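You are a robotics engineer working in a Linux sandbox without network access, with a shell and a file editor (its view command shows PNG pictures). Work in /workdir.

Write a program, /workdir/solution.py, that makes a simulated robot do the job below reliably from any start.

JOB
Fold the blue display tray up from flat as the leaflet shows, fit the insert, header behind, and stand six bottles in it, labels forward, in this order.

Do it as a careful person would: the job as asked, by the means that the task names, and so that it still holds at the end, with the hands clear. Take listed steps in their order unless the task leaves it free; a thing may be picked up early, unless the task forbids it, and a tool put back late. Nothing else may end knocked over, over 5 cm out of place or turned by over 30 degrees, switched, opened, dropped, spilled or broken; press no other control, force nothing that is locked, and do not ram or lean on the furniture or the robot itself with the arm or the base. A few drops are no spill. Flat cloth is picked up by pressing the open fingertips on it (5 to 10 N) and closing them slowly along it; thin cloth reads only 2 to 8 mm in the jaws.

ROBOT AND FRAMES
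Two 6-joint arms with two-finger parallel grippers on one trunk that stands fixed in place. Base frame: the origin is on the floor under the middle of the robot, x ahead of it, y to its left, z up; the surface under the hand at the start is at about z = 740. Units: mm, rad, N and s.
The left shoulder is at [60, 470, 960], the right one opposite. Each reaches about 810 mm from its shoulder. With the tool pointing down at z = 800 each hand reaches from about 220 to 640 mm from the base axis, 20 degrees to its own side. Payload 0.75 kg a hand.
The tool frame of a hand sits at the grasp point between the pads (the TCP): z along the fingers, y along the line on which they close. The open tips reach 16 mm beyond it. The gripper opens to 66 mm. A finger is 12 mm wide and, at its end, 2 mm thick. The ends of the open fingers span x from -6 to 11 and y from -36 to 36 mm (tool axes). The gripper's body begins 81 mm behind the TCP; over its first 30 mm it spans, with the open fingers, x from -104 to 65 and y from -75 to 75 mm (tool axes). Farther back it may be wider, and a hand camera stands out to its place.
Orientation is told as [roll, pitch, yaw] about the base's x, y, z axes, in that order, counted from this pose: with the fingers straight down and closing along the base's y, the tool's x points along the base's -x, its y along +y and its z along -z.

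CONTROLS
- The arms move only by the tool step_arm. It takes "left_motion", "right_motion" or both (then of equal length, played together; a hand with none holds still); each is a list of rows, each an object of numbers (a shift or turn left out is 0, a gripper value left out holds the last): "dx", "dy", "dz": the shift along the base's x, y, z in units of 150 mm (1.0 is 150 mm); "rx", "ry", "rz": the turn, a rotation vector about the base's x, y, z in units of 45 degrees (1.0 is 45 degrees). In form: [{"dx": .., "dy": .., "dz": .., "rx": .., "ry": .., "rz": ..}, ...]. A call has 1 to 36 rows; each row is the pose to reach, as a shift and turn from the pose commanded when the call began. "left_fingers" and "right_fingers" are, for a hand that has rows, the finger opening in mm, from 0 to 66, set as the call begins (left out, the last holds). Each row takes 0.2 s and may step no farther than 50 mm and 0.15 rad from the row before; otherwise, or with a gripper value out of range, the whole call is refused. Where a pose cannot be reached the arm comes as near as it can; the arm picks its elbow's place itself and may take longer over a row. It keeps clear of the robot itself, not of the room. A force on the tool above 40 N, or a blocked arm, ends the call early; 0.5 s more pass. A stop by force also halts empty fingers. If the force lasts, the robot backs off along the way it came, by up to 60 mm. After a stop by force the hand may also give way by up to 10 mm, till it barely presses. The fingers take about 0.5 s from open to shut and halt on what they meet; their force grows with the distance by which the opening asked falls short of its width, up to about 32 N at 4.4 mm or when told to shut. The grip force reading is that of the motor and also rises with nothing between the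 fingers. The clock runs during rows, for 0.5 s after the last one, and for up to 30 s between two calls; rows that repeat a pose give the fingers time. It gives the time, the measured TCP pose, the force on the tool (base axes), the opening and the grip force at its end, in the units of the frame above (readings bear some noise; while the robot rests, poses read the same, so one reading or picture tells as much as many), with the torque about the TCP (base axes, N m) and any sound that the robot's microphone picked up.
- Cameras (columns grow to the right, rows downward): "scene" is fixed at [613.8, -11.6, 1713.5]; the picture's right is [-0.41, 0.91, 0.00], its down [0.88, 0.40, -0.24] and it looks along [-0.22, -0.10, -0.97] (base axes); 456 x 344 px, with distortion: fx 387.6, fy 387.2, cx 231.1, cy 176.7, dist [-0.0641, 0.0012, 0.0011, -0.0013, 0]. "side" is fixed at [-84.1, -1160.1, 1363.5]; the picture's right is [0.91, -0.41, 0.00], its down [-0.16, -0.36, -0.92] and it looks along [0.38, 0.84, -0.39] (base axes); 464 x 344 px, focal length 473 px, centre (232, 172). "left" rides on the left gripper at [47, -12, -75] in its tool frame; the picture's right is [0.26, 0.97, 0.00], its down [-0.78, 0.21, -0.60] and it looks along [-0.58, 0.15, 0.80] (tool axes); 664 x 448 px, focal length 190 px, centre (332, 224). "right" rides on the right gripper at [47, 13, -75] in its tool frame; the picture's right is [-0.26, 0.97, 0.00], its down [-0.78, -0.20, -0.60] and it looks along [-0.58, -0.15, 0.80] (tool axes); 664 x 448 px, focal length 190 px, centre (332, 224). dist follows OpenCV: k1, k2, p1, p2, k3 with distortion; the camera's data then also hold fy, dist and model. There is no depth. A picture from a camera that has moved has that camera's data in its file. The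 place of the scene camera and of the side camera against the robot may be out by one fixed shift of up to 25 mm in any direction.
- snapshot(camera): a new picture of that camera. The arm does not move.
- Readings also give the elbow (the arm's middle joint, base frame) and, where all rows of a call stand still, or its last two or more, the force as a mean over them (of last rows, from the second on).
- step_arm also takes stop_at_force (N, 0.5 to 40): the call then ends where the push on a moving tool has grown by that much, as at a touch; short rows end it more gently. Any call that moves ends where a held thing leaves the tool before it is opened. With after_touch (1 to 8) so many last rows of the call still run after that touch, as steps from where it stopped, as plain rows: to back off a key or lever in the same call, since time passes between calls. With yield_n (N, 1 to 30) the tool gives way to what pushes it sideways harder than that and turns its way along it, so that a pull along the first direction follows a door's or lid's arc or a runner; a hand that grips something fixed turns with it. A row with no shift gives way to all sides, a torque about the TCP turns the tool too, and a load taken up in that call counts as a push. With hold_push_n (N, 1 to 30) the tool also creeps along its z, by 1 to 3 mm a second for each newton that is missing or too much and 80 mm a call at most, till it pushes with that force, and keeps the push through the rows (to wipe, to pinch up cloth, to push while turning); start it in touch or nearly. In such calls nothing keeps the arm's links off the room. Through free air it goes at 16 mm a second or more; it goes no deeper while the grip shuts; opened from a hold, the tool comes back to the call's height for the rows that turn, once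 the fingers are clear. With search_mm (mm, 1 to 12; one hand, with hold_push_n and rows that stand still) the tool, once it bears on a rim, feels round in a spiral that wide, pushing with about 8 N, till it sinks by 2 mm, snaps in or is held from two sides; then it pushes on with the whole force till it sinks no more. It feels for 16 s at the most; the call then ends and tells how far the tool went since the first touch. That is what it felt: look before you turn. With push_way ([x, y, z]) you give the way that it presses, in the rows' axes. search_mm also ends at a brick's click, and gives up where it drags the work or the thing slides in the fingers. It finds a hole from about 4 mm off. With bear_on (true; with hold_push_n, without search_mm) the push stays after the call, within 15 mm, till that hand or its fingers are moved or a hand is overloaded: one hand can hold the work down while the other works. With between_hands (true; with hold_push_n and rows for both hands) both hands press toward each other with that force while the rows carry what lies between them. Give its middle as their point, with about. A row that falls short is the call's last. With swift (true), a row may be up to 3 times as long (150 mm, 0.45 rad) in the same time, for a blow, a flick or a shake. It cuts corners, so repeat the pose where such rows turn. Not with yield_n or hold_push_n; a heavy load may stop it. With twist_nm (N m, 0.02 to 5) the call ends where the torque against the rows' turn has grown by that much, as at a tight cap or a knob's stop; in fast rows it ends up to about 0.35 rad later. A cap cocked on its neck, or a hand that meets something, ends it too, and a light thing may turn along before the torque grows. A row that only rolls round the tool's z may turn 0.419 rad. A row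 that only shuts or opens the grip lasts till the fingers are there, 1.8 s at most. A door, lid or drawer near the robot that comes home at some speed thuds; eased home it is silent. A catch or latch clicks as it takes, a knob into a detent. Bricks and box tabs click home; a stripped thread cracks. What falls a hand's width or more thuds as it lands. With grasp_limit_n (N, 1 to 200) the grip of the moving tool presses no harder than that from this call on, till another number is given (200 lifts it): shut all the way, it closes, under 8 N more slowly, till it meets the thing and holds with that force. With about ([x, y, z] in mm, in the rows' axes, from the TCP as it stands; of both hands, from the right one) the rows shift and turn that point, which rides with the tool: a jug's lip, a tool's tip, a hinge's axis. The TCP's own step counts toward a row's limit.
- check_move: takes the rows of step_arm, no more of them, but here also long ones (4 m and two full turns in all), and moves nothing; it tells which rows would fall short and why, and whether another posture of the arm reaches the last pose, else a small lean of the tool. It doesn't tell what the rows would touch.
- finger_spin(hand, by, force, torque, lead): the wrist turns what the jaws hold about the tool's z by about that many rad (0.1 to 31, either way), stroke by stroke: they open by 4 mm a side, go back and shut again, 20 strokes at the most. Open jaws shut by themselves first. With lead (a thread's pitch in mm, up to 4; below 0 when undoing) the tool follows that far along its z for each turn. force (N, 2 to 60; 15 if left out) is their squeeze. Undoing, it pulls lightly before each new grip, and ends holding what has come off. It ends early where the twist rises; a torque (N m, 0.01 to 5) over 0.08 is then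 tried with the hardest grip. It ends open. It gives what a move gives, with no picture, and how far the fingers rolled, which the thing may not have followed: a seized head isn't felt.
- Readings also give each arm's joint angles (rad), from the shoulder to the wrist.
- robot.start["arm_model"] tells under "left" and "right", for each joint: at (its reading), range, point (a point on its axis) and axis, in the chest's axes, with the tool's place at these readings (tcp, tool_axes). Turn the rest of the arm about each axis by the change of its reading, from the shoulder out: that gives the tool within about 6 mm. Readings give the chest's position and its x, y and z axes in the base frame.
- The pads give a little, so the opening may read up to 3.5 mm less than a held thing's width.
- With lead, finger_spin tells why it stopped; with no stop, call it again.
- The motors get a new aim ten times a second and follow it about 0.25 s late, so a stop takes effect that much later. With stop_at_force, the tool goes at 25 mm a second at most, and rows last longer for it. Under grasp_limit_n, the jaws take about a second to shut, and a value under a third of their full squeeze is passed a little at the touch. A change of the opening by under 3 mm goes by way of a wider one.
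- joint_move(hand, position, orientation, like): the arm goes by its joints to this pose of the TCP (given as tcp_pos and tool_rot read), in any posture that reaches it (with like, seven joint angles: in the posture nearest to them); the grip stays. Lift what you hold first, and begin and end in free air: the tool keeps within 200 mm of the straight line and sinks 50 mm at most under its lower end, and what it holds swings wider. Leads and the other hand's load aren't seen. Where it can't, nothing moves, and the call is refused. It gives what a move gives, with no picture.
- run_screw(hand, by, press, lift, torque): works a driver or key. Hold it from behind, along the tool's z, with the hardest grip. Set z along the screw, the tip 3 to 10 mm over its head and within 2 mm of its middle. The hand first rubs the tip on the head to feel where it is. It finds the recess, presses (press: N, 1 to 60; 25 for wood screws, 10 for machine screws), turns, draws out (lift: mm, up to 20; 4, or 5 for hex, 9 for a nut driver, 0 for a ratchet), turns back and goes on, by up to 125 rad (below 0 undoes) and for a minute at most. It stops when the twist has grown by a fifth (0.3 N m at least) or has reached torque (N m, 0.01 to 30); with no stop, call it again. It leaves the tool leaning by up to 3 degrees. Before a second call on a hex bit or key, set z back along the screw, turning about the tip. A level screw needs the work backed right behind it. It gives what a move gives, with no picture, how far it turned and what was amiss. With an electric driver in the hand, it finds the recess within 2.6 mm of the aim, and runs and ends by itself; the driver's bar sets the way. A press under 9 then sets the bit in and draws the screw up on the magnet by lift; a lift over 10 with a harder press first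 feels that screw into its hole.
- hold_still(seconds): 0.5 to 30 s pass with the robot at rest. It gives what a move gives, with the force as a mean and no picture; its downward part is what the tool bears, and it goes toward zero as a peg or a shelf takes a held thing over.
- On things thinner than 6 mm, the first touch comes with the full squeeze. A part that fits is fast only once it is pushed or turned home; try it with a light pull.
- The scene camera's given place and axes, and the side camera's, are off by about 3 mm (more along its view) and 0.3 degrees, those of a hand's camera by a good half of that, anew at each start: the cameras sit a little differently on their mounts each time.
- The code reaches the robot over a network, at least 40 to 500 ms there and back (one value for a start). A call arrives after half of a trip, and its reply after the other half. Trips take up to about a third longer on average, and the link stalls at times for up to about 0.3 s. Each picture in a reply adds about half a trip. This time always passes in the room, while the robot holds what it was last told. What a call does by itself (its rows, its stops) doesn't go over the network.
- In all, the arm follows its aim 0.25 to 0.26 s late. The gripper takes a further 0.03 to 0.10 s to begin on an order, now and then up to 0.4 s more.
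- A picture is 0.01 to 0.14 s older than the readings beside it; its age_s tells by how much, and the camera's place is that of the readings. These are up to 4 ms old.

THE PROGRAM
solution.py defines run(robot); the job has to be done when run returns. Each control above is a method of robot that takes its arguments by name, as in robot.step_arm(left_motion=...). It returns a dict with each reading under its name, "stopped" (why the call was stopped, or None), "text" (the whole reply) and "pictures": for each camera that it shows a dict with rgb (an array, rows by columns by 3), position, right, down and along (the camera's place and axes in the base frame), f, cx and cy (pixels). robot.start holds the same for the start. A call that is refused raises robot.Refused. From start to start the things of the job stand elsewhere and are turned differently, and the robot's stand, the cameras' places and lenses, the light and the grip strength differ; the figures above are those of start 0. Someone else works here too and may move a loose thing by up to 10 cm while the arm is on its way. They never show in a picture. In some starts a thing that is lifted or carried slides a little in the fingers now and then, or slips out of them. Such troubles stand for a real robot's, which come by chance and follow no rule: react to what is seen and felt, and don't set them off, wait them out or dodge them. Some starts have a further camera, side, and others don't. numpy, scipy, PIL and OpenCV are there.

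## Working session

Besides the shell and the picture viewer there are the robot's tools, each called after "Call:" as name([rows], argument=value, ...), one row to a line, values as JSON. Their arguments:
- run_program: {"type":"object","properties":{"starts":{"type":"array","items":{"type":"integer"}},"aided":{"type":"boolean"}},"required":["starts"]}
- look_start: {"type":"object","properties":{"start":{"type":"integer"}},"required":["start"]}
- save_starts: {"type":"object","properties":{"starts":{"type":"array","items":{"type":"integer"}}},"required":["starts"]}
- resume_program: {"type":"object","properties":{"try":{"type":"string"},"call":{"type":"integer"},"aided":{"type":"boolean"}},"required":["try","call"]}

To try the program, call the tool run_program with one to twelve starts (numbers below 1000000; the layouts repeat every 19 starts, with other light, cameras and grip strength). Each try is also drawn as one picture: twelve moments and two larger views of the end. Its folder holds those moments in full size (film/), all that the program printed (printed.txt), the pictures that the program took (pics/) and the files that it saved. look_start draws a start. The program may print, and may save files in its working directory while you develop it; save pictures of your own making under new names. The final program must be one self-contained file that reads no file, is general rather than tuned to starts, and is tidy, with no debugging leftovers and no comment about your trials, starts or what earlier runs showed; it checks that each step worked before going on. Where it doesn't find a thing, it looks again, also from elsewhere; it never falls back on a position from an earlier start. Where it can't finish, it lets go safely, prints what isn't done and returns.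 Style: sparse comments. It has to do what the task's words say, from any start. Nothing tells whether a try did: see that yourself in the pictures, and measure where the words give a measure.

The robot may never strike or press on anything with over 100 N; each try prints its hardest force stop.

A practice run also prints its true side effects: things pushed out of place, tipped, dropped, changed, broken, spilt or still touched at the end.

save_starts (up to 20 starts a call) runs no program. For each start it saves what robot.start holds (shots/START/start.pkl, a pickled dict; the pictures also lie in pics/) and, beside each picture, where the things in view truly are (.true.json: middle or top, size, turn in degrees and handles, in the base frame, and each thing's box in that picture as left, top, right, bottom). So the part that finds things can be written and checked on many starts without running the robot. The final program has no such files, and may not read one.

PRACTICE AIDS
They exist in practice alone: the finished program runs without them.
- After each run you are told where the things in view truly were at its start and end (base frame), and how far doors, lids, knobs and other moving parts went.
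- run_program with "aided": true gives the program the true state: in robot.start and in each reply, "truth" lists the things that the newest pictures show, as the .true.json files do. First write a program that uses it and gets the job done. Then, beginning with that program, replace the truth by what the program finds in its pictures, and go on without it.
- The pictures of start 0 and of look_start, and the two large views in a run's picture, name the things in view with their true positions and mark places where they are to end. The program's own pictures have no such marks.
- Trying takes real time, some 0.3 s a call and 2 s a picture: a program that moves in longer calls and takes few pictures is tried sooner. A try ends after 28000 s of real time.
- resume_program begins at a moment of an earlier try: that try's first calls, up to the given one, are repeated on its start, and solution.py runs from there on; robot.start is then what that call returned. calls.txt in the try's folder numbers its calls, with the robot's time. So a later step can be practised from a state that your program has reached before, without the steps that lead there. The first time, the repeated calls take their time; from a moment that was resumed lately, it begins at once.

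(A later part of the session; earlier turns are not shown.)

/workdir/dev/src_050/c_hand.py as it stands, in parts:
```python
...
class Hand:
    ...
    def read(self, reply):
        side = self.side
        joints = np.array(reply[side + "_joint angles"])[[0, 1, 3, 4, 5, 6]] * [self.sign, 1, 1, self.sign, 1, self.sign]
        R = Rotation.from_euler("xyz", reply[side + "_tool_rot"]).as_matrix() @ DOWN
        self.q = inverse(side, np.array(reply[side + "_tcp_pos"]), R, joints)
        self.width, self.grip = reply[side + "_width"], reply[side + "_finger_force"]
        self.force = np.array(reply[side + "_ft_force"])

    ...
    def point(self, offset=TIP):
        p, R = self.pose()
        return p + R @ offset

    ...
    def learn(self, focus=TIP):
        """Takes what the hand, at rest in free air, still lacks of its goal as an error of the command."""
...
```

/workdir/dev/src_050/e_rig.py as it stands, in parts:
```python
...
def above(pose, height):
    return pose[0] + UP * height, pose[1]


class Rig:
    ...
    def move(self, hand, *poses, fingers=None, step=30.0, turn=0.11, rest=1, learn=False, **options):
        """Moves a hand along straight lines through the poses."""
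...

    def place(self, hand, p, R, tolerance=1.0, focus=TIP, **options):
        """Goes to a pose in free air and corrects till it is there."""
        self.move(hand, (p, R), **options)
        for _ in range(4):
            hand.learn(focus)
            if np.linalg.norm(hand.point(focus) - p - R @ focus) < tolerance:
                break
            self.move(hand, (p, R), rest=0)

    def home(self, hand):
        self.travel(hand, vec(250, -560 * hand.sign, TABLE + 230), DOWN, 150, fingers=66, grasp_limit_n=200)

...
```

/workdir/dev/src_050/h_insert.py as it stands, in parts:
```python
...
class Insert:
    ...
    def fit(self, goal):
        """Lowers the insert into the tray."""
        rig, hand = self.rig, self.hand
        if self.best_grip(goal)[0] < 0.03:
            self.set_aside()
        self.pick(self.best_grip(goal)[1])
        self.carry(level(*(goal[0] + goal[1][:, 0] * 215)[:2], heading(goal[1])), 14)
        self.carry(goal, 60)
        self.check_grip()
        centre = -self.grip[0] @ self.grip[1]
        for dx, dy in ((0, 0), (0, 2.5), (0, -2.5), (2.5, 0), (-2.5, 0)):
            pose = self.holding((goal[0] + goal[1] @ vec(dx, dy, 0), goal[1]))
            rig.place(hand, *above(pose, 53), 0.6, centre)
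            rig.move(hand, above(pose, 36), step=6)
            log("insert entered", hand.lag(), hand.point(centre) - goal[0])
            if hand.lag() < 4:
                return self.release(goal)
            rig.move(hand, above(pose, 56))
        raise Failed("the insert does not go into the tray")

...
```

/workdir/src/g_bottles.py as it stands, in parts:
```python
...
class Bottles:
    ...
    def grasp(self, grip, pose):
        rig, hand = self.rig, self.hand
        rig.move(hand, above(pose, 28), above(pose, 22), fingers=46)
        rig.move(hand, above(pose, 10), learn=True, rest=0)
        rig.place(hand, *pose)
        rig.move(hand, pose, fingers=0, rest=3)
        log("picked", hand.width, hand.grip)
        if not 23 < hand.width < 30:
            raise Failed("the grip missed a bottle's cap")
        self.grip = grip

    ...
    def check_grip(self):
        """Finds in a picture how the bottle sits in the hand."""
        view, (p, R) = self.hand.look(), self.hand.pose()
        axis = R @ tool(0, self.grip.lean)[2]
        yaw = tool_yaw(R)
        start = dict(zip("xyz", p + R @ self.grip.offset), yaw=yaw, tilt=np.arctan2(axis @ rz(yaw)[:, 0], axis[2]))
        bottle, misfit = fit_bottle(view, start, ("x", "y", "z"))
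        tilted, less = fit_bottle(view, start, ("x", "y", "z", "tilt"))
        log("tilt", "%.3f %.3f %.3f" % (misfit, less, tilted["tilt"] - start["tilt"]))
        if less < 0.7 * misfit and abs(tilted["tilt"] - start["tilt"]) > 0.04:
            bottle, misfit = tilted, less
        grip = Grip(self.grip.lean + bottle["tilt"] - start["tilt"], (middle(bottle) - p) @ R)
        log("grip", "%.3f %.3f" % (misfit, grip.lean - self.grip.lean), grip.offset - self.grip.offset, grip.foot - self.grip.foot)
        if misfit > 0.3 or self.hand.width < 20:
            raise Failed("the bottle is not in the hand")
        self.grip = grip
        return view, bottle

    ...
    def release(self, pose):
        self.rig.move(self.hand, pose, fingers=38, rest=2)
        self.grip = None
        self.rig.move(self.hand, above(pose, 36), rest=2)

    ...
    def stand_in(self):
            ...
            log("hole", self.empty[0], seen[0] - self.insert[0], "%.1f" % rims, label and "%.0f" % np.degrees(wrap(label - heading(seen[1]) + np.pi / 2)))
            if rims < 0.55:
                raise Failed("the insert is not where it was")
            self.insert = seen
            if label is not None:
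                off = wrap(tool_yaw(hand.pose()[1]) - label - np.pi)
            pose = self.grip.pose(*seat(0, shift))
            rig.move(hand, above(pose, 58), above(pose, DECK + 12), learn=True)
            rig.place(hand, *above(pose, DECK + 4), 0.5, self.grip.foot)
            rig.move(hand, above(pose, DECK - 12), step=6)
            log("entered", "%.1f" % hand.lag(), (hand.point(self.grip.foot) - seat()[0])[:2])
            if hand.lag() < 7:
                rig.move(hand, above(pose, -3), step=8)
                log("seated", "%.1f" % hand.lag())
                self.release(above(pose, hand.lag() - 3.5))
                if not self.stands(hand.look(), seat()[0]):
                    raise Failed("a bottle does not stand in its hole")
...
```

```bash
cd /workdir; python3 - <<'E'
p='src/e_rig.py';s=open(p).read()
a=s.index('    def place(');b=s.index('    def home(')
s=s[:a]+'''    def place(self, hand, p, R, focus=TIP):
        """Goes to a pose in free air and corrects if it is well off it."""
        for tolerance in (2.2, 3.0, 0):
            self.move(hand, (p, R))
            hand.learn(focus)
            if np.linalg.norm(hand.point(focus) - p - R @ focus) < tolerance:
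                break

'''+s[b:]
open(p,'w').write(s)
p='src/g_bottles.py';s=open(p).read()
s=s.replace('above(pose, DECK + 4), 0.5, self.grip.foot)','above(pose, DECK + 4), self.grip.foot)').replace("rig.move(hand, above(pose, 10), learn=True, rest=0)","rig.move(hand, above(pose, 10), learn=True)")
s=s.replace("if misfit > 0.3 or self.hand.width < 20","if misfit > 0.5 or self.hand.width < 20")
open(p,'w').write(s)
p='src/h_insert.py';s=open(p).read()
s=s.replace('''            rig.place(hand, *above(pose, 53), 0.6, centre)''','''            rig.move(hand, above(pose, 70), above(pose, 61), learn=True)
            rig.place(hand, *above(pose, 53), centre)''').replace('''                return self.release(goal)
            rig.move(hand, above(pose, 56))
''','''                return self.release(goal)
            rig.move(hand, above(pose, 60))
''').replace("(0, 62)","(0, 70)")
open(p,'w').write(s)
E
grep -n "\.place(" src/*.py; ./sol ""
```

```text
src/f_fold.py:196:            rig.place(a.hand, *at(a, roll, 66, 5))
src/f_fold.py:254:        rig.place(hand, *under(angle, roll, 11))
src/f_fold.py:399:        rig.place(hand, *inner(203, 4, 0))
src/f_fold.py:444:        rig.place(hand, *above(pose, 4))
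src/g_bottles.py:128:        rig.place(hand, *pose)
src/g_bottles.py:312:            rig.place(hand, *above(pose, DECK + 4), self.grip.foot)
src/h_insert.py:59:        rig.place(hand, *pose)
src/h_insert.py:112:            rig.place(hand, *above(pose, 53), centre)
```

Call:
run_program(starts=[100,101,102,103,104,105,106,107,108,109,110,111], aided=true)

```text
start 100: the program ran to its end; ended at 1121 s after 605 calls; force stops 0; side effects: none; picture: runs/054_start100/film.png
truly, at the start (base frame, mm): blue display tray middle [429.0, -68.0, 741.0], turned 117.0 degrees; white display insert middle [364.0, -347.0, 802.0], turned 59.0 degrees; syrup bottle middle [329.0, 148.0, 788.0], turned -84.0 degrees; syrup bottle middle [331.0, 258.0, 788.0], turned -9.0 degrees; syrup bottle middle [412.0, 170.0, 788.0], turned -115.0 degrees; syrup bottle middle [426.0, 268.0, 788.0], turned -26.0 degrees; syrup bottle middle [526.0, 172.0, 788.0], turned -162.0 degrees; syrup bottle middle [616.0, 200.0, 788.0], turned -29.0 degrees; blue display tray back wall middle [355.0, -104.0, 741.0], turned to -0.0 degrees (shut 90.0, open 0.0); blue display tray right back ear middle [306.0, -2.0, 741.0], turned to -0.0 degrees (shut 90.0, open 0.0); blue display tray right inner wall middle [355.0, 81.0, 741.0], turned to -0.0 degrees (shut 90.0, open 0.0); blue display tray left back ear middle [408.0, -206.0, 741.0], turned to 0.0 degrees (shut 90.0, open 0.0); blue display tray right outer wall middle [378.0, 35.0, 741.0], turned to 0.0 degrees (shut 90.0, open 0.0); blue display tray right wall top middle [366.0, 58.0, 741.0], turned to -0.0 degrees (shut 90.0, open 0.0); blue display tray right front ear middle [450.0, 70.0, 741.0], turned to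 -0.0 degrees (shut 90.0, open 0.0); blue display tray left outer wall middle [480.0, -170.0, 741.0], turned to 0.0 degrees (shut 90.0, open 0.0)
truly, at the end (base frame, mm): blue display tray middle [383.0, 57.0, 741.0], turned 86.0 degrees; white display insert middle [385.0, 59.0, 804.0], turned -94.0 degrees; syrup bottle middle [408.0, 111.0, 790.0], turned -94.0 degrees; syrup bottle middle [354.0, 6.0, 790.0], turned -91.0 degrees; syrup bottle middle [402.0, 3.0, 790.0], turned -93.0 degrees; syrup bottle middle [405.0, 57.0, 790.0], turned -92.0 degrees; syrup bottle middle [357.0, 60.0, 790.0], turned -93.0 degrees; syrup bottle middle [359.0, 114.0, 790.0], turned -96.0 degrees
truly, parts that move: blue display tray back wall turns from 90 (shut) to 0 (open) degrees: -0 at the start, -0 to 145.2 on the way, 88.4 at the end; blue display tray right back ear turns from 90 (shut) to 0 (open) degrees: -0 at the start, -8.5 to 146.4 on the way, 89.5 at the end; blue display tray right inner wall turns from 90 (shut) to 0 (open) degrees: -0 at the start, -0 to 107.1 on the way, 91.4 at the end; blue display tray left back ear turns from 90 (shut) to 0 (open) degrees: 0 at the start, -8.5 to 145.5 on the way, 89.5 at the end; blue display tray right outer wall turns from 90 (shut) to 0 (open) degrees: 0 at the start, 0 to 90.6 on the way, 89.4 at the end; blue display tray right wall top turns from 90 (shut) to 0 (open) degrees: -0 at the start, -0.1 to 103.9 on the way, 88.4 at the end; blue display tray right front ear turns from 90 (shut) to 0 (open) degrees: -0 at the start, -8.6 to 147.2 on the way, 89.5 at the end; blue display tray left outer wall turns from 90 (shut) to 0 (open) degrees: 0 at the start, 0 to 90.6 on the way, 89.4 at the end

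start 101: the program ran to its end; ended at 1469 s after 745 calls; force stops 0; side effects: none; picture: runs/054_start101/film.png
truly, at the start (base frame, mm): blue display tray middle [395.0, -131.0, 741.0], turned -122.0 degrees; white display insert middle [357.0, -467.0, 802.0], turned 94.0 degrees; syrup bottle middle [311.0, 117.0, 788.0], turned -64.0 degrees; syrup bottle middle [231.0, 97.0, 788.0], turned -177.0 degrees; syrup bottle middle [372.0, 114.0, 788.0], turned -106.0 degrees; syrup bottle middle [349.0, 200.0, 788.0], turned 14.0 degrees; syrup bottle middle [485.0, 79.0, 788.0], turned -55.0 degrees; syrup bottle middle [476.0, 243.0, 788.0], turned 151.0 degrees; blue display tray front wall middle [325.0, -88.0, 741.0], turned to -0.0 degrees (shut 90.0, open 0.0); blue display tray right front ear middle [266.0, -185.0, 741.0], turned to 0.0 degrees (shut 90.0, open 0.0); blue display tray right outer wall middle [334.0, -228.0, 741.0], turned to 0.0 degrees (shut 90.0, open 0.0); blue display tray left front ear middle [386.0, 8.0, 741.0], turned to -0.0 degrees (shut 90.0, open 0.0); blue display tray right wall top middle [320.0, -250.0, 741.0], turned to -0.0 degrees (shut 90.0, open 0.0); blue display tray left outer wall middle [455.0, -34.0, 741.0], turned to 0.0 degrees (shut 90.0, open 0.0); blue display tray back wall middle [464.0, -174.0, 741.0], turned to -0.0 degrees (shut 90.0, open 0.0); blue display tray right inner wall middle [307.0, -272.0, 741.0], turned to -0.0 degrees (shut 90.0, open 0.0)
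truly, at the end (base frame, mm): blue display tray middle [353.0, 40.0, 741.0], turned -89.0 degrees; white display insert middle [399.0, -512.0, 802.0], turned -90.0 degrees; syrup bottle middle [318.0, 321.0, 788.0], turned -63.0 degrees; syrup bottle middle [558.0, 321.0, 788.0], turned -177.0 degrees; syrup bottle middle [439.0, 322.0, 788.0], turned -105.0 degrees; syrup bottle middle [376.0, 324.0, 788.0], turned 14.0 degrees; syrup bottle middle [619.0, 319.0, 788.0], turned -55.0 degrees; syrup bottle middle [497.0, 322.0, 788.0], turned 151.0 degrees
truly, parts that move: blue display tray front wall turns from 90 (shut) to 0 (open) degrees: -0 at the start, -0 to 143.8 on the way, 89.7 at the end; blue display tray right front ear turns from 90 (shut) to 0 (open) degrees: 0 at the start, -6.4 to 144.6 on the way, 85.7 at the end; blue display tray right outer wall turns from 90 (shut) to 0 (open) degrees: 0 at the start, -14.7 to 1.7 on the way, -0.2 at the end; blue display tray left front ear turns from 90 (shut) to 0 (open) degrees: -0 at the start, -6.4 to 144.8 on the way, 89.5 at the end; blue display tray right wall top turns from 90 (shut) to 0 (open) degrees: -0 at the start, -0.3 to 4.7 on the way, 0.2 at the end; blue display tray left outer wall turns from 90 (shut) to 0 (open) degrees: 0 at the start, -0.1 to 90.6 on the way, 89.4 at the end; blue display tray back wall turns from 90 (shut) to 0 (open) degrees: -0 at the start, -0 to 145.6 on the way, 85.9 at the end; blue display tray right inner wall turns from 90 (shut) to 0 (open) degrees: -0 at the start, -0 to 6.4 on the way, 0.4 at the end

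start 102: the program ran to its end; ended at 1337 s after 669 calls; force stops 1, the hardest at 40 N; side effects: none; picture: runs/054_start102/film.png
truly, at the start (base frame, mm): blue display tray middle [372.0, -79.0, 741.0], turned -107.0 degrees; white display insert middle [363.0, -361.0, 802.0], turned -154.0 degrees; syrup bottle middle [322.0, 219.0, 788.0], turned -23.0 degrees; syrup bottle middle [309.0, 347.0, 788.0], turned -106.0 degrees; syrup bottle middle [276.0, 135.0, 788.0], turned -48.0 degrees; syrup bottle middle [407.0, 328.0, 788.0], turned -1.0 degrees; syrup bottle middle [490.0, 148.0, 788.0], turned 137.0 degrees; syrup bottle middle [444.0, 239.0, 788.0], turned 156.0 degrees; blue display tray front wall middle [293.0, -55.0, 741.0], turned to -0.0 degrees (shut 90.0, open 0.0); blue display tray right front ear middle [262.0, -165.0, 741.0], turned to -0.0 degrees (shut 90.0, open 0.0); blue display tray left front ear middle [327.0, 53.0, 741.0], turned to -0.0 degrees (shut 90.0, open 0.0); blue display tray right outer wall middle [339.0, -188.0, 741.0], turned to 0.0 degrees (shut 90.0, open 0.0); blue display tray left outer wall middle [405.0, 31.0, 741.0], turned to 0.0 degrees (shut 90.0, open 0.0); blue display tray left inner wall middle [420.0, 80.0, 741.0], turned to -0.0 degrees (shut 90.0, open 0.0); blue display tray right wall top middle [331.0, -213.0, 741.0], turned to -0.0 degrees (shut 90.0, open 0.0); blue display tray left wall top middle [412.0, 55.0, 741.0], turned to -0.0 degrees (shut 90.0, open 0.0)
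truly, at the end (base frame, mm): blue display tray middle [371.0, 61.0, 741.0], turned -99.0 degrees; white display insert middle [373.0, 61.0, 804.0], turned -99.0 degrees; syrup bottle middle [345.0, 66.0, 790.0], turned -98.0 degrees; syrup bottle middle [337.0, 13.0, 790.0], turned -100.0 degrees; syrup bottle middle [401.0, 112.0, 790.0], turned -98.0 degrees; syrup bottle middle [384.0, 5.0, 790.0], turned -97.0 degrees; syrup bottle middle [354.0, 120.0, 790.0], turned -98.0 degrees; syrup bottle middle [392.0, 59.0, 790.0], turned -96.0 degrees
truly, parts that move: blue display tray front wall turns from 90 (shut) to 0 (open) degrees: -0 at the start, -0 to 144.1 on the way, 88.3 at the end; blue display tray right front ear turns from 90 (shut) to 0 (open) degrees: -0 at the start, -6.7 to 163.8 on the way, 89.5 at the end; blue display tray left front ear turns from 90 (shut) to 0 (open) degrees: -0 at the start, -6.5 to 145.1 on the way, 89.5 at the end; blue display tray right outer wall turns from 90 (shut) to 0 (open) degrees: 0 at the start, -11.8 to 90.6 on the way, 89.4 at the end; blue display tray left outer wall turns from 90 (shut) to 0 (open) degrees: 0 at the start, -0.1 to 90.6 on the way, 89.4 at the end; blue display tray left inner wall turns from 90 (shut) to 0 (open) degrees: -0 at the start, -0 to 106.6 on the way, 91 at the end; blue display tray right wall top turns from 90 (shut) to 0 (open) degrees: -0 at the start, -0 to 103.9 on the way, 88.8 at the end; blue display tray left wall top turns from 90 (shut) to 0 (open) degrees: -0 at the start, -0.1 to 104.1 on the way, 88.3 at the end

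start 103: the program ran to its end; ended at 547 s after 306 calls; force stops 0; side effects: none; picture: runs/054_start103/film.png
truly, at the start (base frame, mm): blue display tray middle [431.0, -119.0, 741.0], turned -96.0 degrees; white display insert middle [450.0, -433.0, 802.0], turned -112.0 degrees; syrup bottle middle [298.0, 90.0, 788.0], turned -77.0 degrees; syrup bottle middle [361.0, 284.0, 788.0], turned -139.0 degrees; syrup bottle middle [366.0, 184.0, 788.0], turned -61.0 degrees; syrup bottle middle [434.0, 257.0, 788.0], turned -177.0 degrees; syrup bottle middle [602.0, 107.0, 788.0], turned -98.0 degrees; syrup bottle middle [527.0, 156.0, 788.0], turned -150.0 degrees; blue display tray front wall middle [349.0, -111.0, 741.0], turned to -0.0 degrees (shut 90.0, open 0.0); blue display tray left front ear middle [362.0, 2.0, 741.0], turned to -0.0 degrees (shut 90.0, open 0.0); blue display tray right front ear middle [339.0, -225.0, 741.0], turned to 0.0 degrees (shut 90.0, open 0.0); blue display tray left outer wall middle [442.0, -6.0, 741.0], turned to 0.0 degrees (shut 90.0, open 0.0); blue display tray left wall top middle [445.0, 20.0, 741.0], turned to -0.0 degrees (shut 90.0, open 0.0); blue display tray right outer wall middle [419.0, -233.0, 741.0], turned to 0.0 degrees (shut 90.0, open 0.0); blue display tray back wall middle [512.0, -128.0, 741.0], turned to -0.0 degrees (shut 90.0, open 0.0); blue display tray left inner wall middle [447.0, 45.0, 741.0], turned to -0.0 degrees (shut 90.0, open 0.0)
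truly, at the end (base frame, mm): blue display tray middle [397.0, -82.0, 741.0], turned -92.0 degrees; white display insert middle [409.0, -509.0, 802.0], turned -89.0 degrees; syrup bottle middle [495.0, 330.0, 788.0], turned -76.0 degrees; syrup bottle middle [373.0, 329.0, 788.0], turned -140.0 degrees; syrup bottle middle [314.0, 329.0, 788.0], turned -62.0 degrees; syrup bottle middle [433.0, 330.0, 788.0], turned -176.0 degrees; syrup bottle middle [614.0, 331.0, 788.0], turned -98.0 degrees; syrup bottle middle [554.0, 331.0, 788.0], turned -150.0 degrees; blue display tray left back ear middle [482.0, 28.0, 741.0], turned to -0.0 degrees (shut 90.0, open 0.0); blue display tray back wall middle [479.0, -85.0, 741.0], turned to 0.3 degrees (shut 90.0, open 0.0); blue display tray left outer wall middle [401.0, 32.0, 741.0], turned to 0.1 degrees (shut 90.0, open 0.0); blue display tray left wall top middle [402.0, 58.0, 741.0], turned to -0.1 degrees (shut 90.0, open 0.0); blue display tray left inner wall middle [403.0, 83.0, 741.0], turned to -0.0 degrees (shut 90.0, open 0.0); blue display tray left front ear middle [321.0, 34.0, 741.0], turned to 0.4 degrees (shut 90.0, open 0.0); blue display tray front wall middle [315.0, -79.0, 741.0], turned to 0.2 degrees (shut 90.0, open 0.0); blue display tray right back ear middle [473.0, -199.0, 741.0], turned to 0.1 degrees (shut 90.0, open 0.0)
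truly, parts that move: blue display tray front wall turns from 90 (shut) to 0 (open) degrees: -0 at the start, -0 to 0.3 on the way, 0.2 at the end; blue display tray left front ear turns from 90 (shut) to 0 (open) degrees: -0 at the start, -0 to 0.5 on the way, 0.4 at the end; blue display tray right front ear turns from 90 (shut) to 0 (open) degrees: 0 at the start, 0 to 0.1 on the way, 0.1 at the end; blue display tray left outer wall turns from 90 (shut) to 0 (open) degrees: 0 at the start, 0 to 0.5 on the way, 0.1 at the end; blue display tray left wall top turns from 90 (shut) to 0 (open) degrees: -0 at the start, -0.1 to -0 on the way, -0.1 at the end; blue display tray right outer wall turns from 90 (shut) to 0 (open) degrees: 0 at the start, 0 to 0.1 on the way, 0.1 at the end; blue display tray back wall turns from 90 (shut) to 0 (open) degrees: -0 at the start, -0 to 1.1 on the way, 0.3 at the end; blue display tray left inner wall turns from 90 (shut) to 0 (open) degrees: -0 at the start, -0 to -0 on the way, -0 at the end

start 104: the program ran to its end; ended at 1510 s after 768 calls; force stops 0; side effects: none; picture: runs/054_start104/film.png
truly, at the start (base frame, mm): blue display tray middle [464.0, -137.0, 741.0], turned 100.0 degrees; white display insert middle [409.0, -452.0, 802.0], turned 20.0 degrees; syrup bottle middle [289.0, 51.0, 788.0], turned -54.0 degrees; syrup bottle middle [310.0, 119.0, 788.0], turned -128.0 degrees; syrup bottle middle [554.0, 95.0, 788.0], turned -118.0 degrees; syrup bottle middle [444.0, 247.0, 788.0], turned -160.0 degrees; syrup bottle middle [423.0, 120.0, 788.0], turned -135.0 degrees; syrup bottle middle [509.0, 225.0, 788.0], turned -147.0 degrees; blue display tray back wall middle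 [383.0, -152.0, 741.0], turned to -0.0 degrees (shut 90.0, open 0.0); blue display tray right back ear middle [365.0, -39.0, 741.0], turned to -0.0 degrees (shut 90.0, open 0.0); blue display tray right outer wall middle [444.0, -25.0, 741.0], turned to 0.0 degrees (shut 90.0, open 0.0); blue display tray right inner wall middle [435.0, 26.0, 741.0], turned to -0.0 degrees (shut 90.0, open 0.0); blue display tray right wall top middle [440.0, 1.0, 741.0], turned to -0.0 degrees (shut 90.0, open 0.0); blue display tray left back ear middle [404.0, -263.0, 741.0], turned to 0.0 degrees (shut 90.0, open 0.0); blue display tray left outer wall middle [483.0, -250.0, 741.0], turned to 0.0 degrees (shut 90.0, open 0.0); blue display tray front wall middle [545.0, -123.0, 741.0], turned to -0.0 degrees (shut 90.0, open 0.0)
truly, at the end (base frame, mm): blue display tray middle [344.0, 36.0, 741.0], turned 92.0 degrees; white display insert middle [344.0, 38.0, 804.0], turned -88.0 degrees; syrup bottle middle [345.0, 381.0, 788.0], turned -56.0 degrees; syrup bottle middle [366.0, -16.0, 790.0], turned -87.0 degrees; syrup bottle middle [610.0, 322.0, 788.0], turned -118.0 degrees; syrup bottle middle [316.0, -17.0, 790.0], turned -87.0 degrees; syrup bottle middle [309.0, 319.0, 788.0], turned -85.0 degrees; syrup bottle middle [378.0, 333.0, 757.0], turned -88.0 degrees
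truly, parts that move: blue display tray back wall turns from 90 (shut) to 0 (open) degrees: -0 at the start, -0 to 144.5 on the way, 88.7 at the end; blue display tray right back ear turns from 90 (shut) to 0 (open) degrees: -0 at the start, -7.3 to 144.2 on the way, 89.5 at the end; blue display tray right outer wall turns from 90 (shut) to 0 (open) degrees: 0 at the start, 0 to 90.6 on the way, 89.4 at the end; blue display tray right inner wall turns from 90 (shut) to 0 (open) degrees: -0 at the start, -0.1 to 108.2 on the way, 90.5 at the end; blue display tray right wall top turns from 90 (shut) to 0 (open) degrees: -0 at the start, -0.1 to 103.7 on the way, 89.2 at the end; blue display tray left back ear turns from 90 (shut) to 0 (open) degrees: 0 at the start, -7.3 to 144.6 on the way, 89.5 at the end; blue display tray left outer wall turns from 90 (shut) to 0 (open) degrees: 0 at the start, 0 to 90.6 on the way, 89.4 at the end; blue display tray front wall turns from 90 (shut) to 0 (open) degrees: -0 at the start, -0 to 145.7 on the way, 86.2 at the end

start 105: the program ran to its end; ended at 1410 s after 679 calls; force stops 0; side effects: none; picture: runs/054_start105/film.png
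truly, at the start (base frame, mm): blue display tray middle [438.0, -109.0, 741.0], turned -111.0 degrees; white display insert middle [441.0, -447.0, 802.0], turned -150.0 degrees; syrup bottle middle [292.0, 138.0, 788.0], turned -22.0 degrees; syrup bottle middle [350.0, 244.0, 788.0], turned -131.0 degrees; syrup bottle middle [388.0, 167.0, 788.0], turned -113.0 degrees; syrup bottle middle [418.0, 264.0, 788.0], turned 3.0 degrees; syrup bottle middle [565.0, 117.0, 788.0], turned -139.0 degrees; syrup bottle middle [521.0, 235.0, 788.0], turned -43.0 degrees; blue display tray front wall middle [361.0, -80.0, 741.0], turned to -0.0 degrees (shut 90.0, open 0.0); blue display tray right front ear middle [322.0, -187.0, 741.0], turned to 0.0 degrees (shut 90.0, open 0.0); blue display tray right outer wall middle [397.0, -216.0, 741.0], turned to 0.0 degrees (shut 90.0, open 0.0); blue display tray left front ear middle [402.0, 26.0, 741.0], turned to -0.0 degrees (shut 90.0, open 0.0); blue display tray right wall top middle [388.0, -240.0, 741.0], turned to -0.0 degrees (shut 90.0, open 0.0); blue display tray right inner wall middle [379.0, -264.0, 741.0], turned to -0.0 degrees (shut 90.0, open 0.0); blue display tray left inner wall middle [496.0, 46.0, 741.0], turned to -0.0 degrees (shut 90.0, open 0.0); blue display tray left wall top middle [487.0, 22.0, 741.0], turned to -0.0 degrees (shut 90.0, open 0.0)
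truly, at the end (base frame, mm): blue display tray middle [357.0, 38.0, 741.0], turned -89.0 degrees; white display insert middle [411.0, -510.0, 802.0], turned -90.0 degrees; syrup bottle middle [561.0, 324.0, 788.0], turned -22.0 degrees; syrup bottle middle [322.0, 324.0, 788.0], turned -131.0 degrees; syrup bottle middle [381.0, 325.0, 788.0], turned -113.0 degrees; syrup bottle middle [442.0, 325.0, 788.0], turned 3.0 degrees; syrup bottle middle [619.0, 324.0, 788.0], turned -139.0 degrees; syrup bottle middle [501.0, 325.0, 788.0], turned -43.0 degrees
truly, parts that move: blue display tray front wall turns from 90 (shut) to 0 (open) degrees: -0 at the start, -0 to 144.5 on the way, 89.6 at the end; blue display tray right front ear turns from 90 (shut) to 0 (open) degrees: 0 at the start, -7.3 to 146.9 on the way, 87.2 at the end; blue display tray right outer wall turns from 90 (shut) to 0 (open) degrees: 0 at the start, -15.5 to 1.7 on the way, -0.6 at the end; blue display tray left front ear turns from 90 (shut) to 0 (open) degrees: -0 at the start, -7.2 to 144.3 on the way, 89.5 at the end; blue display tray right wall top turns from 90 (shut) to 0 (open) degrees: -0 at the start, -0.3 to 5 on the way, 0.3 at the end; blue display tray right inner wall turns from 90 (shut) to 0 (open) degrees: -0 at the start, -0 to 7.4 on the way, 0.6 at the end; blue display tray left inner wall turns from 90 (shut) to 0 (open) degrees: -0 at the start, -0 to 108.3 on the way, 91.4 at the end; blue display tray left wall top turns from 90 (shut) to 0 (open) degrees: -0 at the start, -0.1 to 104.5 on the way, 87.7 at the end

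start 106: the program ran to its end; ended at 1547 s after 651 calls; force stops 0; side effects: none; picture: runs/054_start106/film.png
truly, at the start (base frame, mm): blue display tray middle [449.0, -71.0, 741.0], turned 74.0 degrees; white display insert middle [485.0, -386.0, 802.0], turned -136.0 degrees; syrup bottle middle [332.0, 179.0, 788.0], turned 122.0 degrees; syrup bottle middle [330.0, 117.0, 788.0], turned -176.0 degrees; syrup bottle middle [396.0, 172.0, 788.0], turned -13.0 degrees; syrup bottle middle [465.0, 308.0, 788.0], turned -105.0 degrees; syrup bottle middle [565.0, 154.0, 788.0], turned 177.0 degrees; syrup bottle middle [544.0, 257.0, 788.0], turned 164.0 degrees; blue display tray left back ear middle [340.0, -158.0, 741.0], turned to 0.0 degrees (shut 90.0, open 0.0); blue display tray back wall middle [370.0, -48.0, 741.0], turned to -0.0 degrees (shut 90.0, open 0.0); blue display tray left outer wall middle [417.0, -181.0, 741.0], turned to 0.0 degrees (shut 90.0, open 0.0); blue display tray left wall top middle [410.0, -206.0, 741.0], turned to -0.0 degrees (shut 90.0, open 0.0); blue display tray left inner wall middle [403.0, -230.0, 741.0], turned to -0.0 degrees (shut 90.0, open 0.0); blue display tray right inner wall middle [495.0, 88.0, 741.0], turned to -0.0 degrees (shut 90.0, open 0.0); blue display tray right back ear middle [403.0, 61.0, 741.0], turned to -0.0 degrees (shut 90.0, open 0.0); blue display tray right wall top middle [488.0, 64.0, 741.0], turned to -0.0 degrees (shut 90.0, open 0.0)
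truly, at the end (base frame, mm): blue display tray middle [389.0, 85.0, 741.0], turned 84.0 degrees; white display insert middle [392.0, 86.0, 804.0], turned -96.0 degrees; syrup bottle middle [411.0, 85.0, 790.0], turned -98.0 degrees; syrup bottle middle [364.0, 90.0, 790.0], turned -97.0 degrees; syrup bottle middle [405.0, 31.0, 790.0], turned -100.0 degrees; syrup bottle middle [358.0, 36.0, 790.0], turned -93.0 degrees; syrup bottle middle [369.0, 144.0, 790.0], turned -97.0 degrees; syrup bottle middle [417.0, 139.0, 790.0], turned -94.0 degrees; blue display tray right back ear middle [366.0, 177.0, 764.0], turned to 89.5 degrees (shut 90.0, open 0.0)
truly, parts that move: blue display tray left back ear turns from 90 (shut) to 0 (open) degrees: 0 at the start, -6.9 to 147.7 on the way, 89.5 at the end; blue display tray back wall turns from 90 (shut) to 0 (open) degrees: -0 at the start, -0 to 144.3 on the way, 88.2 at the end; blue display tray left outer wall turns from 90 (shut) to 0 (open) degrees: 0 at the start, -18.2 to 90.6 on the way, 89.4 at the end; blue display tray left wall top turns from 90 (shut) to 0 (open) degrees: -0 at the start, -0 to 104.4 on the way, 90.1 at the end; blue display tray left inner wall turns from 90 (shut) to 0 (open) degrees: -0 at the start, -0 to 106.5 on the way, 90.2 at the end; blue display tray right inner wall turns from 90 (shut) to 0 (open) degrees: -0 at the start, -0 to 108.5 on the way, 90.1 at the end; blue display tray right back ear turns from 90 (shut) to 0 (open) degrees: -0 at the start, -6.9 to 145.1 on the way, 89.5 at the end; blue display tray right wall top turns from 90 (shut) to 0 (open) degrees: -0 at the start, -0.1 to 104.6 on the way, 89.2 at the end

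start 107: the program ran to its end; ended at 1608 s after 678 calls; force stops 0; side effects: none; picture: runs/054_start107/film.png
truly, at the start (base frame, mm): blue display tray middle [460.0, -162.0, 741.0], turned -126.0 degrees; white display insert middle [427.0, -621.0, 802.0], turned 96.0 degrees; syrup bottle middle [319.0, -29.0, 788.0], turned -25.0 degrees; syrup bottle middle [340.0, 86.0, 788.0], turned -7.0 degrees; syrup bottle middle [452.0, 78.0, 788.0], turned -89.0 degrees; syrup bottle middle [485.0, 181.0, 788.0], turned 11.0 degrees; syrup bottle middle [535.0, 68.0, 788.0], turned -117.0 degrees; syrup bottle middle [409.0, 151.0, 788.0], turned 80.0 degrees; blue display tray right front ear middle [328.0, -207.0, 741.0], turned to 0.0 degrees (shut 90.0, open 0.0); blue display tray right outer wall middle [392.0, -255.0, 741.0], turned to 0.0 degrees (shut 90.0, open 0.0); blue display tray right wall top middle [377.0, -276.0, 741.0], turned to -0.0 degrees (shut 90.0, open 0.0); blue display tray front wall middle [394.0, -114.0, 741.0], turned to -0.0 degrees (shut 90.0, open 0.0); blue display tray right inner wall middle [362.0, -296.0, 741.0], turned to -0.0 degrees (shut 90.0, open 0.0); blue display tray right back ear middle [458.0, -302.0, 741.0], turned to 0.0 degrees (shut 90.0, open 0.0); blue display tray back wall middle [526.0, -211.0, 741.0], turned to -0.0 degrees (shut 90.0, open 0.0); blue display tray left front ear middle [463.0, -23.0, 741.0], turned to -0.0 degrees (shut 90.0, open 0.0)
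truly, at the end (base frame, mm): blue display tray middle [351.0, 39.0, 741.0], turned -90.0 degrees; white display insert middle [427.0, -621.0, 802.0], turned 96.0 degrees; syrup bottle middle [618.0, 324.0, 788.0], turned -25.0 degrees; syrup bottle middle [318.0, 324.0, 788.0], turned -7.0 degrees; syrup bottle middle [378.0, 325.0, 788.0], turned -89.0 degrees; syrup bottle middle [494.0, 324.0, 788.0], turned 11.0 degrees; syrup bottle middle [558.0, 323.0, 788.0], turned -118.0 degrees; syrup bottle middle [435.0, 325.0, 788.0], turned 80.0 degrees; grey closure tray middle [455.0, 890.0, 746.0], turned -90.0 degrees
truly, parts that move: blue display tray right front ear turns from 90 (shut) to 0 (open) degrees: 0 at the start, -7.4 to 146.6 on the way, 87.1 at the end; blue display tray right outer wall turns from 90 (shut) to 0 (open) degrees: 0 at the start, -13.1 to 1.8 on the way, 0.6 at the end; blue display tray right wall top turns from 90 (shut) to 0 (open) degrees: -0 at the start, -0.2 to 4.6 on the way, 0.6 at the end; blue display tray front wall turns from 90 (shut) to 0 (open) degrees: -0 at the start, -0 to 144.6 on the way, 89.3 at the end; blue display tray right inner wall turns from 90 (shut) to 0 (open) degrees: -0 at the start, -0 to 6.6 on the way, 0.8 at the end; blue display tray right back ear turns from 90 (shut) to 0 (open) degrees: 0 at the start, -9.7 to 144.6 on the way, 84.5 at the end; blue display tray back wall turns from 90 (shut) to 0 (open) degrees: -0 at the start, -0 to 145.8 on the way, 85.9 at the end; blue display tray left front ear turns from 90 (shut) to 0 (open) degrees: -0 at the start, -7.4 to 143.9 on the way, 89.5 at the end

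start 108: the program ran to its end; ended at 1539 s after 714 calls; force stops 0; side effects: none; picture: runs/054_start108/film.png
truly, at the start (base frame, mm): blue display tray middle [417.0, -132.0, 741.0], turned 124.0 degrees; white display insert middle [397.0, -450.0, 802.0], turned 60.0 degrees; syrup bottle middle [381.0, 111.0, 788.0], turned -40.0 degrees; syrup bottle middle [379.0, 272.0, 788.0], turned -171.0 degrees; syrup bottle middle [519.0, 83.0, 788.0], turned -57.0 degrees; syrup bottle middle [310.0, 175.0, 788.0], turned 131.0 degrees; syrup bottle middle [523.0, 191.0, 788.0], turned -95.0 degrees; syrup bottle middle [404.0, 191.0, 788.0], turned -156.0 degrees; blue display tray back wall middle [349.0, -178.0, 741.0], turned to -0.0 degrees (shut 90.0, open 0.0); blue display tray left back ear middle [414.0, -271.0, 741.0], turned to 0.0 degrees (shut 90.0, open 0.0); blue display tray left outer wall middle [481.0, -227.0, 741.0], turned to 0.0 degrees (shut 90.0, open 0.0); blue display tray right back ear middle [287.0, -82.0, 741.0], turned to -0.0 degrees (shut 90.0, open 0.0); blue display tray right outer wall middle [354.0, -37.0, 741.0], turned to 0.0 degrees (shut 90.0, open 0.0); blue display tray front wall middle [486.0, -86.0, 741.0], turned to -0.0 degrees (shut 90.0, open 0.0); blue display tray left wall top middle [495.0, -249.0, 741.0], turned to -0.0 degrees (shut 90.0, open 0.0); blue display tray right wall top middle [339.0, -15.0, 741.0], turned to -0.0 degrees (shut 90.0, open 0.0)
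truly, at the end (base frame, mm): blue display tray middle [349.0, 34.0, 741.0], turned 90.0 degrees; white display insert middle [401.0, -509.0, 802.0], turned -90.0 degrees; syrup bottle middle [555.0, 322.0, 788.0], turned -39.0 degrees; syrup bottle middle [377.0, 323.0, 788.0], turned -171.0 degrees; syrup bottle middle [616.0, 321.0, 788.0], turned -56.0 degrees; syrup bottle middle [316.0, 322.0, 788.0], turned 132.0 degrees; syrup bottle middle [495.0, 322.0, 788.0], turned -95.0 degrees; syrup bottle middle [435.0, 322.0, 788.0], turned -156.0 degrees
truly, parts that move: blue display tray back wall turns from 90 (shut) to 0 (open) degrees: -0 at the start, -0 to 144.1 on the way, 89.3 at the end; blue display tray left back ear turns from 90 (shut) to 0 (open) degrees: 0 at the start, -6.6 to 157.7 on the way, 91.9 at the end; blue display tray left outer wall turns from 90 (shut) to 0 (open) degrees: 0 at the start, -13.8 to 1.5 on the way, 0.6 at the end; blue display tray right back ear turns from 90 (shut) to 0 (open) degrees: -0 at the start, -6.6 to 145.1 on the way, 89.5 at the end; blue display tray right outer wall turns from 90 (shut) to 0 (open) degrees: 0 at the start, -0.1 to 90.6 on the way, 89.4 at the end; blue display tray front wall turns from 90 (shut) to 0 (open) degrees: -0 at the start, -0 to 145.5 on the way, 85.9 at the end; blue display tray left wall top turns from 90 (shut) to 0 (open) degrees: -0 at the start, -0.3 to 5.4 on the way, 0.5 at the end; blue display tray right wall top turns from 90 (shut) to 0 (open) degrees: -0 at the start, -0.1 to 104.3 on the way, 87.9 at the end

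start 109: the program ran to its end; ended at 1299 s after 677 calls; force stops 0; side effects: none; picture: runs/054_start109/film.png
truly, at the start (base frame, mm): blue display tray middle [439.0, -56.0, 741.0], turned -115.0 degrees; white display insert middle [540.0, -396.0, 802.0], turned 130.0 degrees; syrup bottle middle [290.0, 155.0, 788.0], turned -66.0 degrees; syrup bottle middle [350.0, 264.0, 788.0], turned 179.0 degrees; syrup bottle middle [352.0, 103.0, 788.0], turned -77.0 degrees; syrup bottle middle [412.0, 233.0, 788.0], turned 1.0 degrees; syrup bottle middle [597.0, 103.0, 788.0], turned -80.0 degrees; syrup bottle middle [634.0, 232.0, 788.0], turned 172.0 degrees; blue display tray right front ear middle [318.0, -126.0, 741.0], turned to 0.0 degrees (shut 90.0, open 0.0); blue display tray front wall middle [364.0, -22.0, 741.0], turned to -0.0 degrees (shut 90.0, open 0.0); blue display tray right outer wall middle [391.0, -160.0, 741.0], turned to 0.0 degrees (shut 90.0, open 0.0); blue display tray right wall top middle [380.0, -184.0, 741.0], turned to -0.0 degrees (shut 90.0, open 0.0); blue display tray right inner wall middle [369.0, -207.0, 741.0], turned to -0.0 degrees (shut 90.0, open 0.0); blue display tray left front ear middle [414.0, 81.0, 741.0], turned to -0.0 degrees (shut 90.0, open 0.0); blue display tray left inner wall middle [508.0, 94.0, 741.0], turned to -0.0 degrees (shut 90.0, open 0.0); blue display tray right back ear middle [464.0, -193.0, 741.0], turned to 0.0 degrees (shut 90.0, open 0.0)
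truly, at the end (base frame, mm): blue display tray middle [348.0, 41.0, 742.0], turned -90.0 degrees; white display insert middle [405.0, -508.0, 802.0], turned -90.0 degrees; syrup bottle middle [316.0, 326.0, 788.0], turned -66.0 degrees; syrup bottle middle [374.0, 325.0, 788.0], turned 178.0 degrees; syrup bottle middle [496.0, 327.0, 788.0], turned -77.0 degrees; syrup bottle middle [435.0, 327.0, 788.0], turned 1.0 degrees; syrup bottle middle [554.0, 327.0, 788.0], turned -79.0 degrees; syrup bottle middle [615.0, 328.0, 788.0], turned 172.0 degrees
truly, parts that move: blue display tray right front ear turns from 90 (shut) to 0 (open) degrees: 0 at the start, -7.9 to 165.3 on the way, 96.1 at the end; blue display tray front wall turns from 90 (shut) to 0 (open) degrees: -0 at the start, -0 to 144.9 on the way, 89 at the end; blue display tray right outer wall turns from 90 (shut) to 0 (open) degrees: 0 at the start, -17.7 to 1.8 on the way, -2.2 at the end; blue display tray right wall top turns from 90 (shut) to 0 (open) degrees: -0 at the start, -0.3 to 6.6 on the way, 0.7 at the end; blue display tray right inner wall turns from 90 (shut) to 0 (open) degrees: -0 at the start, -0.1 to 9 on the way, 1.1 at the end; blue display tray left front ear turns from 90 (shut) to 0 (open) degrees: -0 at the start, -7.9 to 144.8 on the way, 89.5 at the end; blue display tray left inner wall turns from 90 (shut) to 0 (open) degrees: -0 at the start, -0 to 107.2 on the way, 91 at the end; blue display tray right back ear turns from 90 (shut) to 0 (open) degrees: 0 at the start, -9.8 to 144.8 on the way, 84.1 at the end

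start 110: the program ran to its end; ended at 1518 s after 691 calls; force stops 0; side effects: none; picture: runs/054_start110/film.png
truly, at the start (base frame, mm): blue display tray middle [452.0, -167.0, 741.0], turned -81.0 degrees; white display insert middle [442.0, -568.0, 802.0], turned -62.0 degrees; syrup bottle middle [297.0, -21.0, 788.0], turned -52.0 degrees; syrup bottle middle [320.0, 59.0, 788.0], turned -122.0 degrees; syrup bottle middle [443.0, 51.0, 788.0], turned -88.0 degrees; syrup bottle middle [456.0, 192.0, 788.0], turned 18.0 degrees; syrup bottle middle [408.0, 118.0, 788.0], turned -137.0 degrees; syrup bottle middle [620.0, 109.0, 788.0], turned -168.0 degrees; blue display tray left inner wall middle [424.0, -4.0, 741.0], turned to -0.0 degrees (shut 90.0, open 0.0); blue display tray front wall middle [371.0, -180.0, 741.0], turned to -0.0 degrees (shut 90.0, open 0.0); blue display tray left front ear middle [354.0, -68.0, 741.0], turned to -0.0 degrees (shut 90.0, open 0.0); blue display tray left wall top middle [429.0, -29.0, 741.0], turned to -0.0 degrees (shut 90.0, open 0.0); blue display tray left outer wall middle [433.0, -54.0, 741.0], turned to 0.0 degrees (shut 90.0, open 0.0); blue display tray right front ear middle [391.0, -293.0, 741.0], turned to 0.0 degrees (shut 90.0, open 0.0); blue display tray left back ear middle [512.0, -42.0, 741.0], turned to 0.0 degrees (shut 90.0, open 0.0); blue display tray right outer wall middle [470.0, -280.0, 741.0], turned to 0.0 degrees (shut 90.0, open 0.0)
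truly, at the end (base frame, mm): blue display tray middle [344.0, 32.0, 742.0], turned -91.0 degrees; white display insert middle [442.0, -568.0, 802.0], turned -62.0 degrees; syrup bottle middle [558.0, 319.0, 788.0], turned -52.0 degrees; syrup bottle middle [316.0, 323.0, 788.0], turned -142.0 degrees; syrup bottle middle [497.0, 321.0, 788.0], turned -88.0 degrees; syrup bottle middle [436.0, 323.0, 788.0], turned 18.0 degrees; syrup bottle middle [377.0, 322.0, 788.0], turned -137.0 degrees; syrup bottle middle [617.0, 324.0, 788.0], turned -168.0 degrees
truly, parts that move: blue display tray left inner wall turns from 90 (shut) to 0 (open) degrees: -0 at the start, -0 to 107.4 on the way, 91.3 at the end; blue display tray front wall turns from 90 (shut) to 0 (open) degrees: -0 at the start, -0 to 144.3 on the way, 89.1 at the end; blue display tray left front ear turns from 90 (shut) to 0 (open) degrees: -0 at the start, -7 to 144.4 on the way, 89.5 at the end; blue display tray left wall top turns from 90 (shut) to 0 (open) degrees: -0 at the start, -0 to 104.3 on the way, 87.8 at the end; blue display tray left outer wall turns from 90 (shut) to 0 (open) degrees: 0 at the start, -0.3 to 90.6 on the way, 89.4 at the end; blue display tray right front ear turns from 90 (shut) to 0 (open) degrees: 0 at the start, -7 to 166.2 on the way, 97.4 at the end; blue display tray left back ear turns from 90 (shut) to 0 (open) degrees: 0 at the start, -9.9 to 146.1 on the way, 89.5 at the end; blue display tray right outer wall turns from 90 (shut) to 0 (open) degrees: 0 at the start, -17.1 to 1.5 on the way, -2.5 at the end

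start 111: the program ran to its end; ended at 1559 s after 713 calls; force stops 1, the hardest at 40 N; side effects: none; picture: runs/054_start111/film.png
truly, at the start (base frame, mm): blue display tray middle [386.0, -89.0, 741.0], turned -63.0 degrees; white display insert middle [519.0, -393.0, 802.0], turned 1.0 degrees; syrup bottle middle [334.0, 193.0, 788.0], turned -135.0 degrees; syrup bottle middle [281.0, 299.0, 788.0], turned 177.0 degrees; syrup bottle middle [402.0, 214.0, 788.0], turned -86.0 degrees; syrup bottle middle [400.0, 314.0, 788.0], turned 137.0 degrees; syrup bottle middle [514.0, 204.0, 788.0], turned -142.0 degrees; syrup bottle middle [507.0, 274.0, 788.0], turned -151.0 degrees; blue display tray left front ear middle [263.0, -23.0, 741.0], turned to -0.0 degrees (shut 90.0, open 0.0); blue display tray left outer wall middle [334.0, 13.0, 741.0], turned to 0.0 degrees (shut 90.0, open 0.0); blue display tray left wall top middle [323.0, 36.0, 741.0], turned to -0.0 degrees (shut 90.0, open 0.0); blue display tray left inner wall middle [311.0, 59.0, 741.0], turned to -0.0 degrees (shut 90.0, open 0.0); blue display tray front wall middle [312.0, -126.0, 741.0], turned to -0.0 degrees (shut 90.0, open 0.0); blue display tray left back ear middle [407.0, 49.0, 741.0], turned to 0.0 degrees (shut 90.0, open 0.0); blue display tray back wall middle [459.0, -52.0, 741.0], turned to -0.0 degrees (shut 90.0, open 0.0); blue display tray right front ear middle [365.0, -227.0, 741.0], turned to 0.0 degrees (shut 90.0, open 0.0)
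truly, at the end (base frame, mm): blue display tray middle [364.0, 55.0, 741.0], turned -95.0 degrees; white display insert middle [367.0, 56.0, 805.0], turned -95.0 degrees; syrup bottle middle [338.0, 59.0, 790.0], turned -96.0 degrees; syrup bottle middle [333.0, 5.0, 790.0], turned -94.0 degrees; syrup bottle middle [391.0, 109.0, 790.0], turned -93.0 degrees; syrup bottle middle [381.0, 1.0, 790.0], turned -97.0 degrees; syrup bottle middle [343.0, 112.0, 790.0], turned -92.0 degrees; syrup bottle middle [386.0, 55.0, 790.0], turned -90.0 degrees
truly, parts that move: blue display tray left front ear turns from 90 (shut) to 0 (open) degrees: -0 at the start, -6.9 to 144.7 on the way, 89.5 at the end; blue display tray left outer wall turns from 90 (shut) to 0 (open) degrees: 0 at the start, -0.8 to 90.6 on the way, 89.4 at the end; blue display tray left wall top turns from 90 (shut) to 0 (open) degrees: -0 at the start, -0 to 103.8 on the way, 89.6 at the end; blue display tray left inner wall turns from 90 (shut) to 0 (open) degrees: -0 at the start, -0 to 107.3 on the way, 89.8 at the end; blue display tray front wall turns from 90 (shut) to 0 (open) degrees: -0 at the start, -0 to 144.3 on the way, 88.5 at the end; blue display tray left back ear turns from 90 (shut) to 0 (open) degrees: 0 at the start, -11 to 146.9 on the way, 89.5 at the end; blue display tray back wall turns from 90 (shut) to 0 (open) degrees: -0 at the start, -0 to 146.4 on the way, 86.2 at the end; blue display tray right front ear turns from 90 (shut) to 0 (open) degrees: 0 at the start, -6.9 to 165.4 on the way, 89.5 at the end
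```

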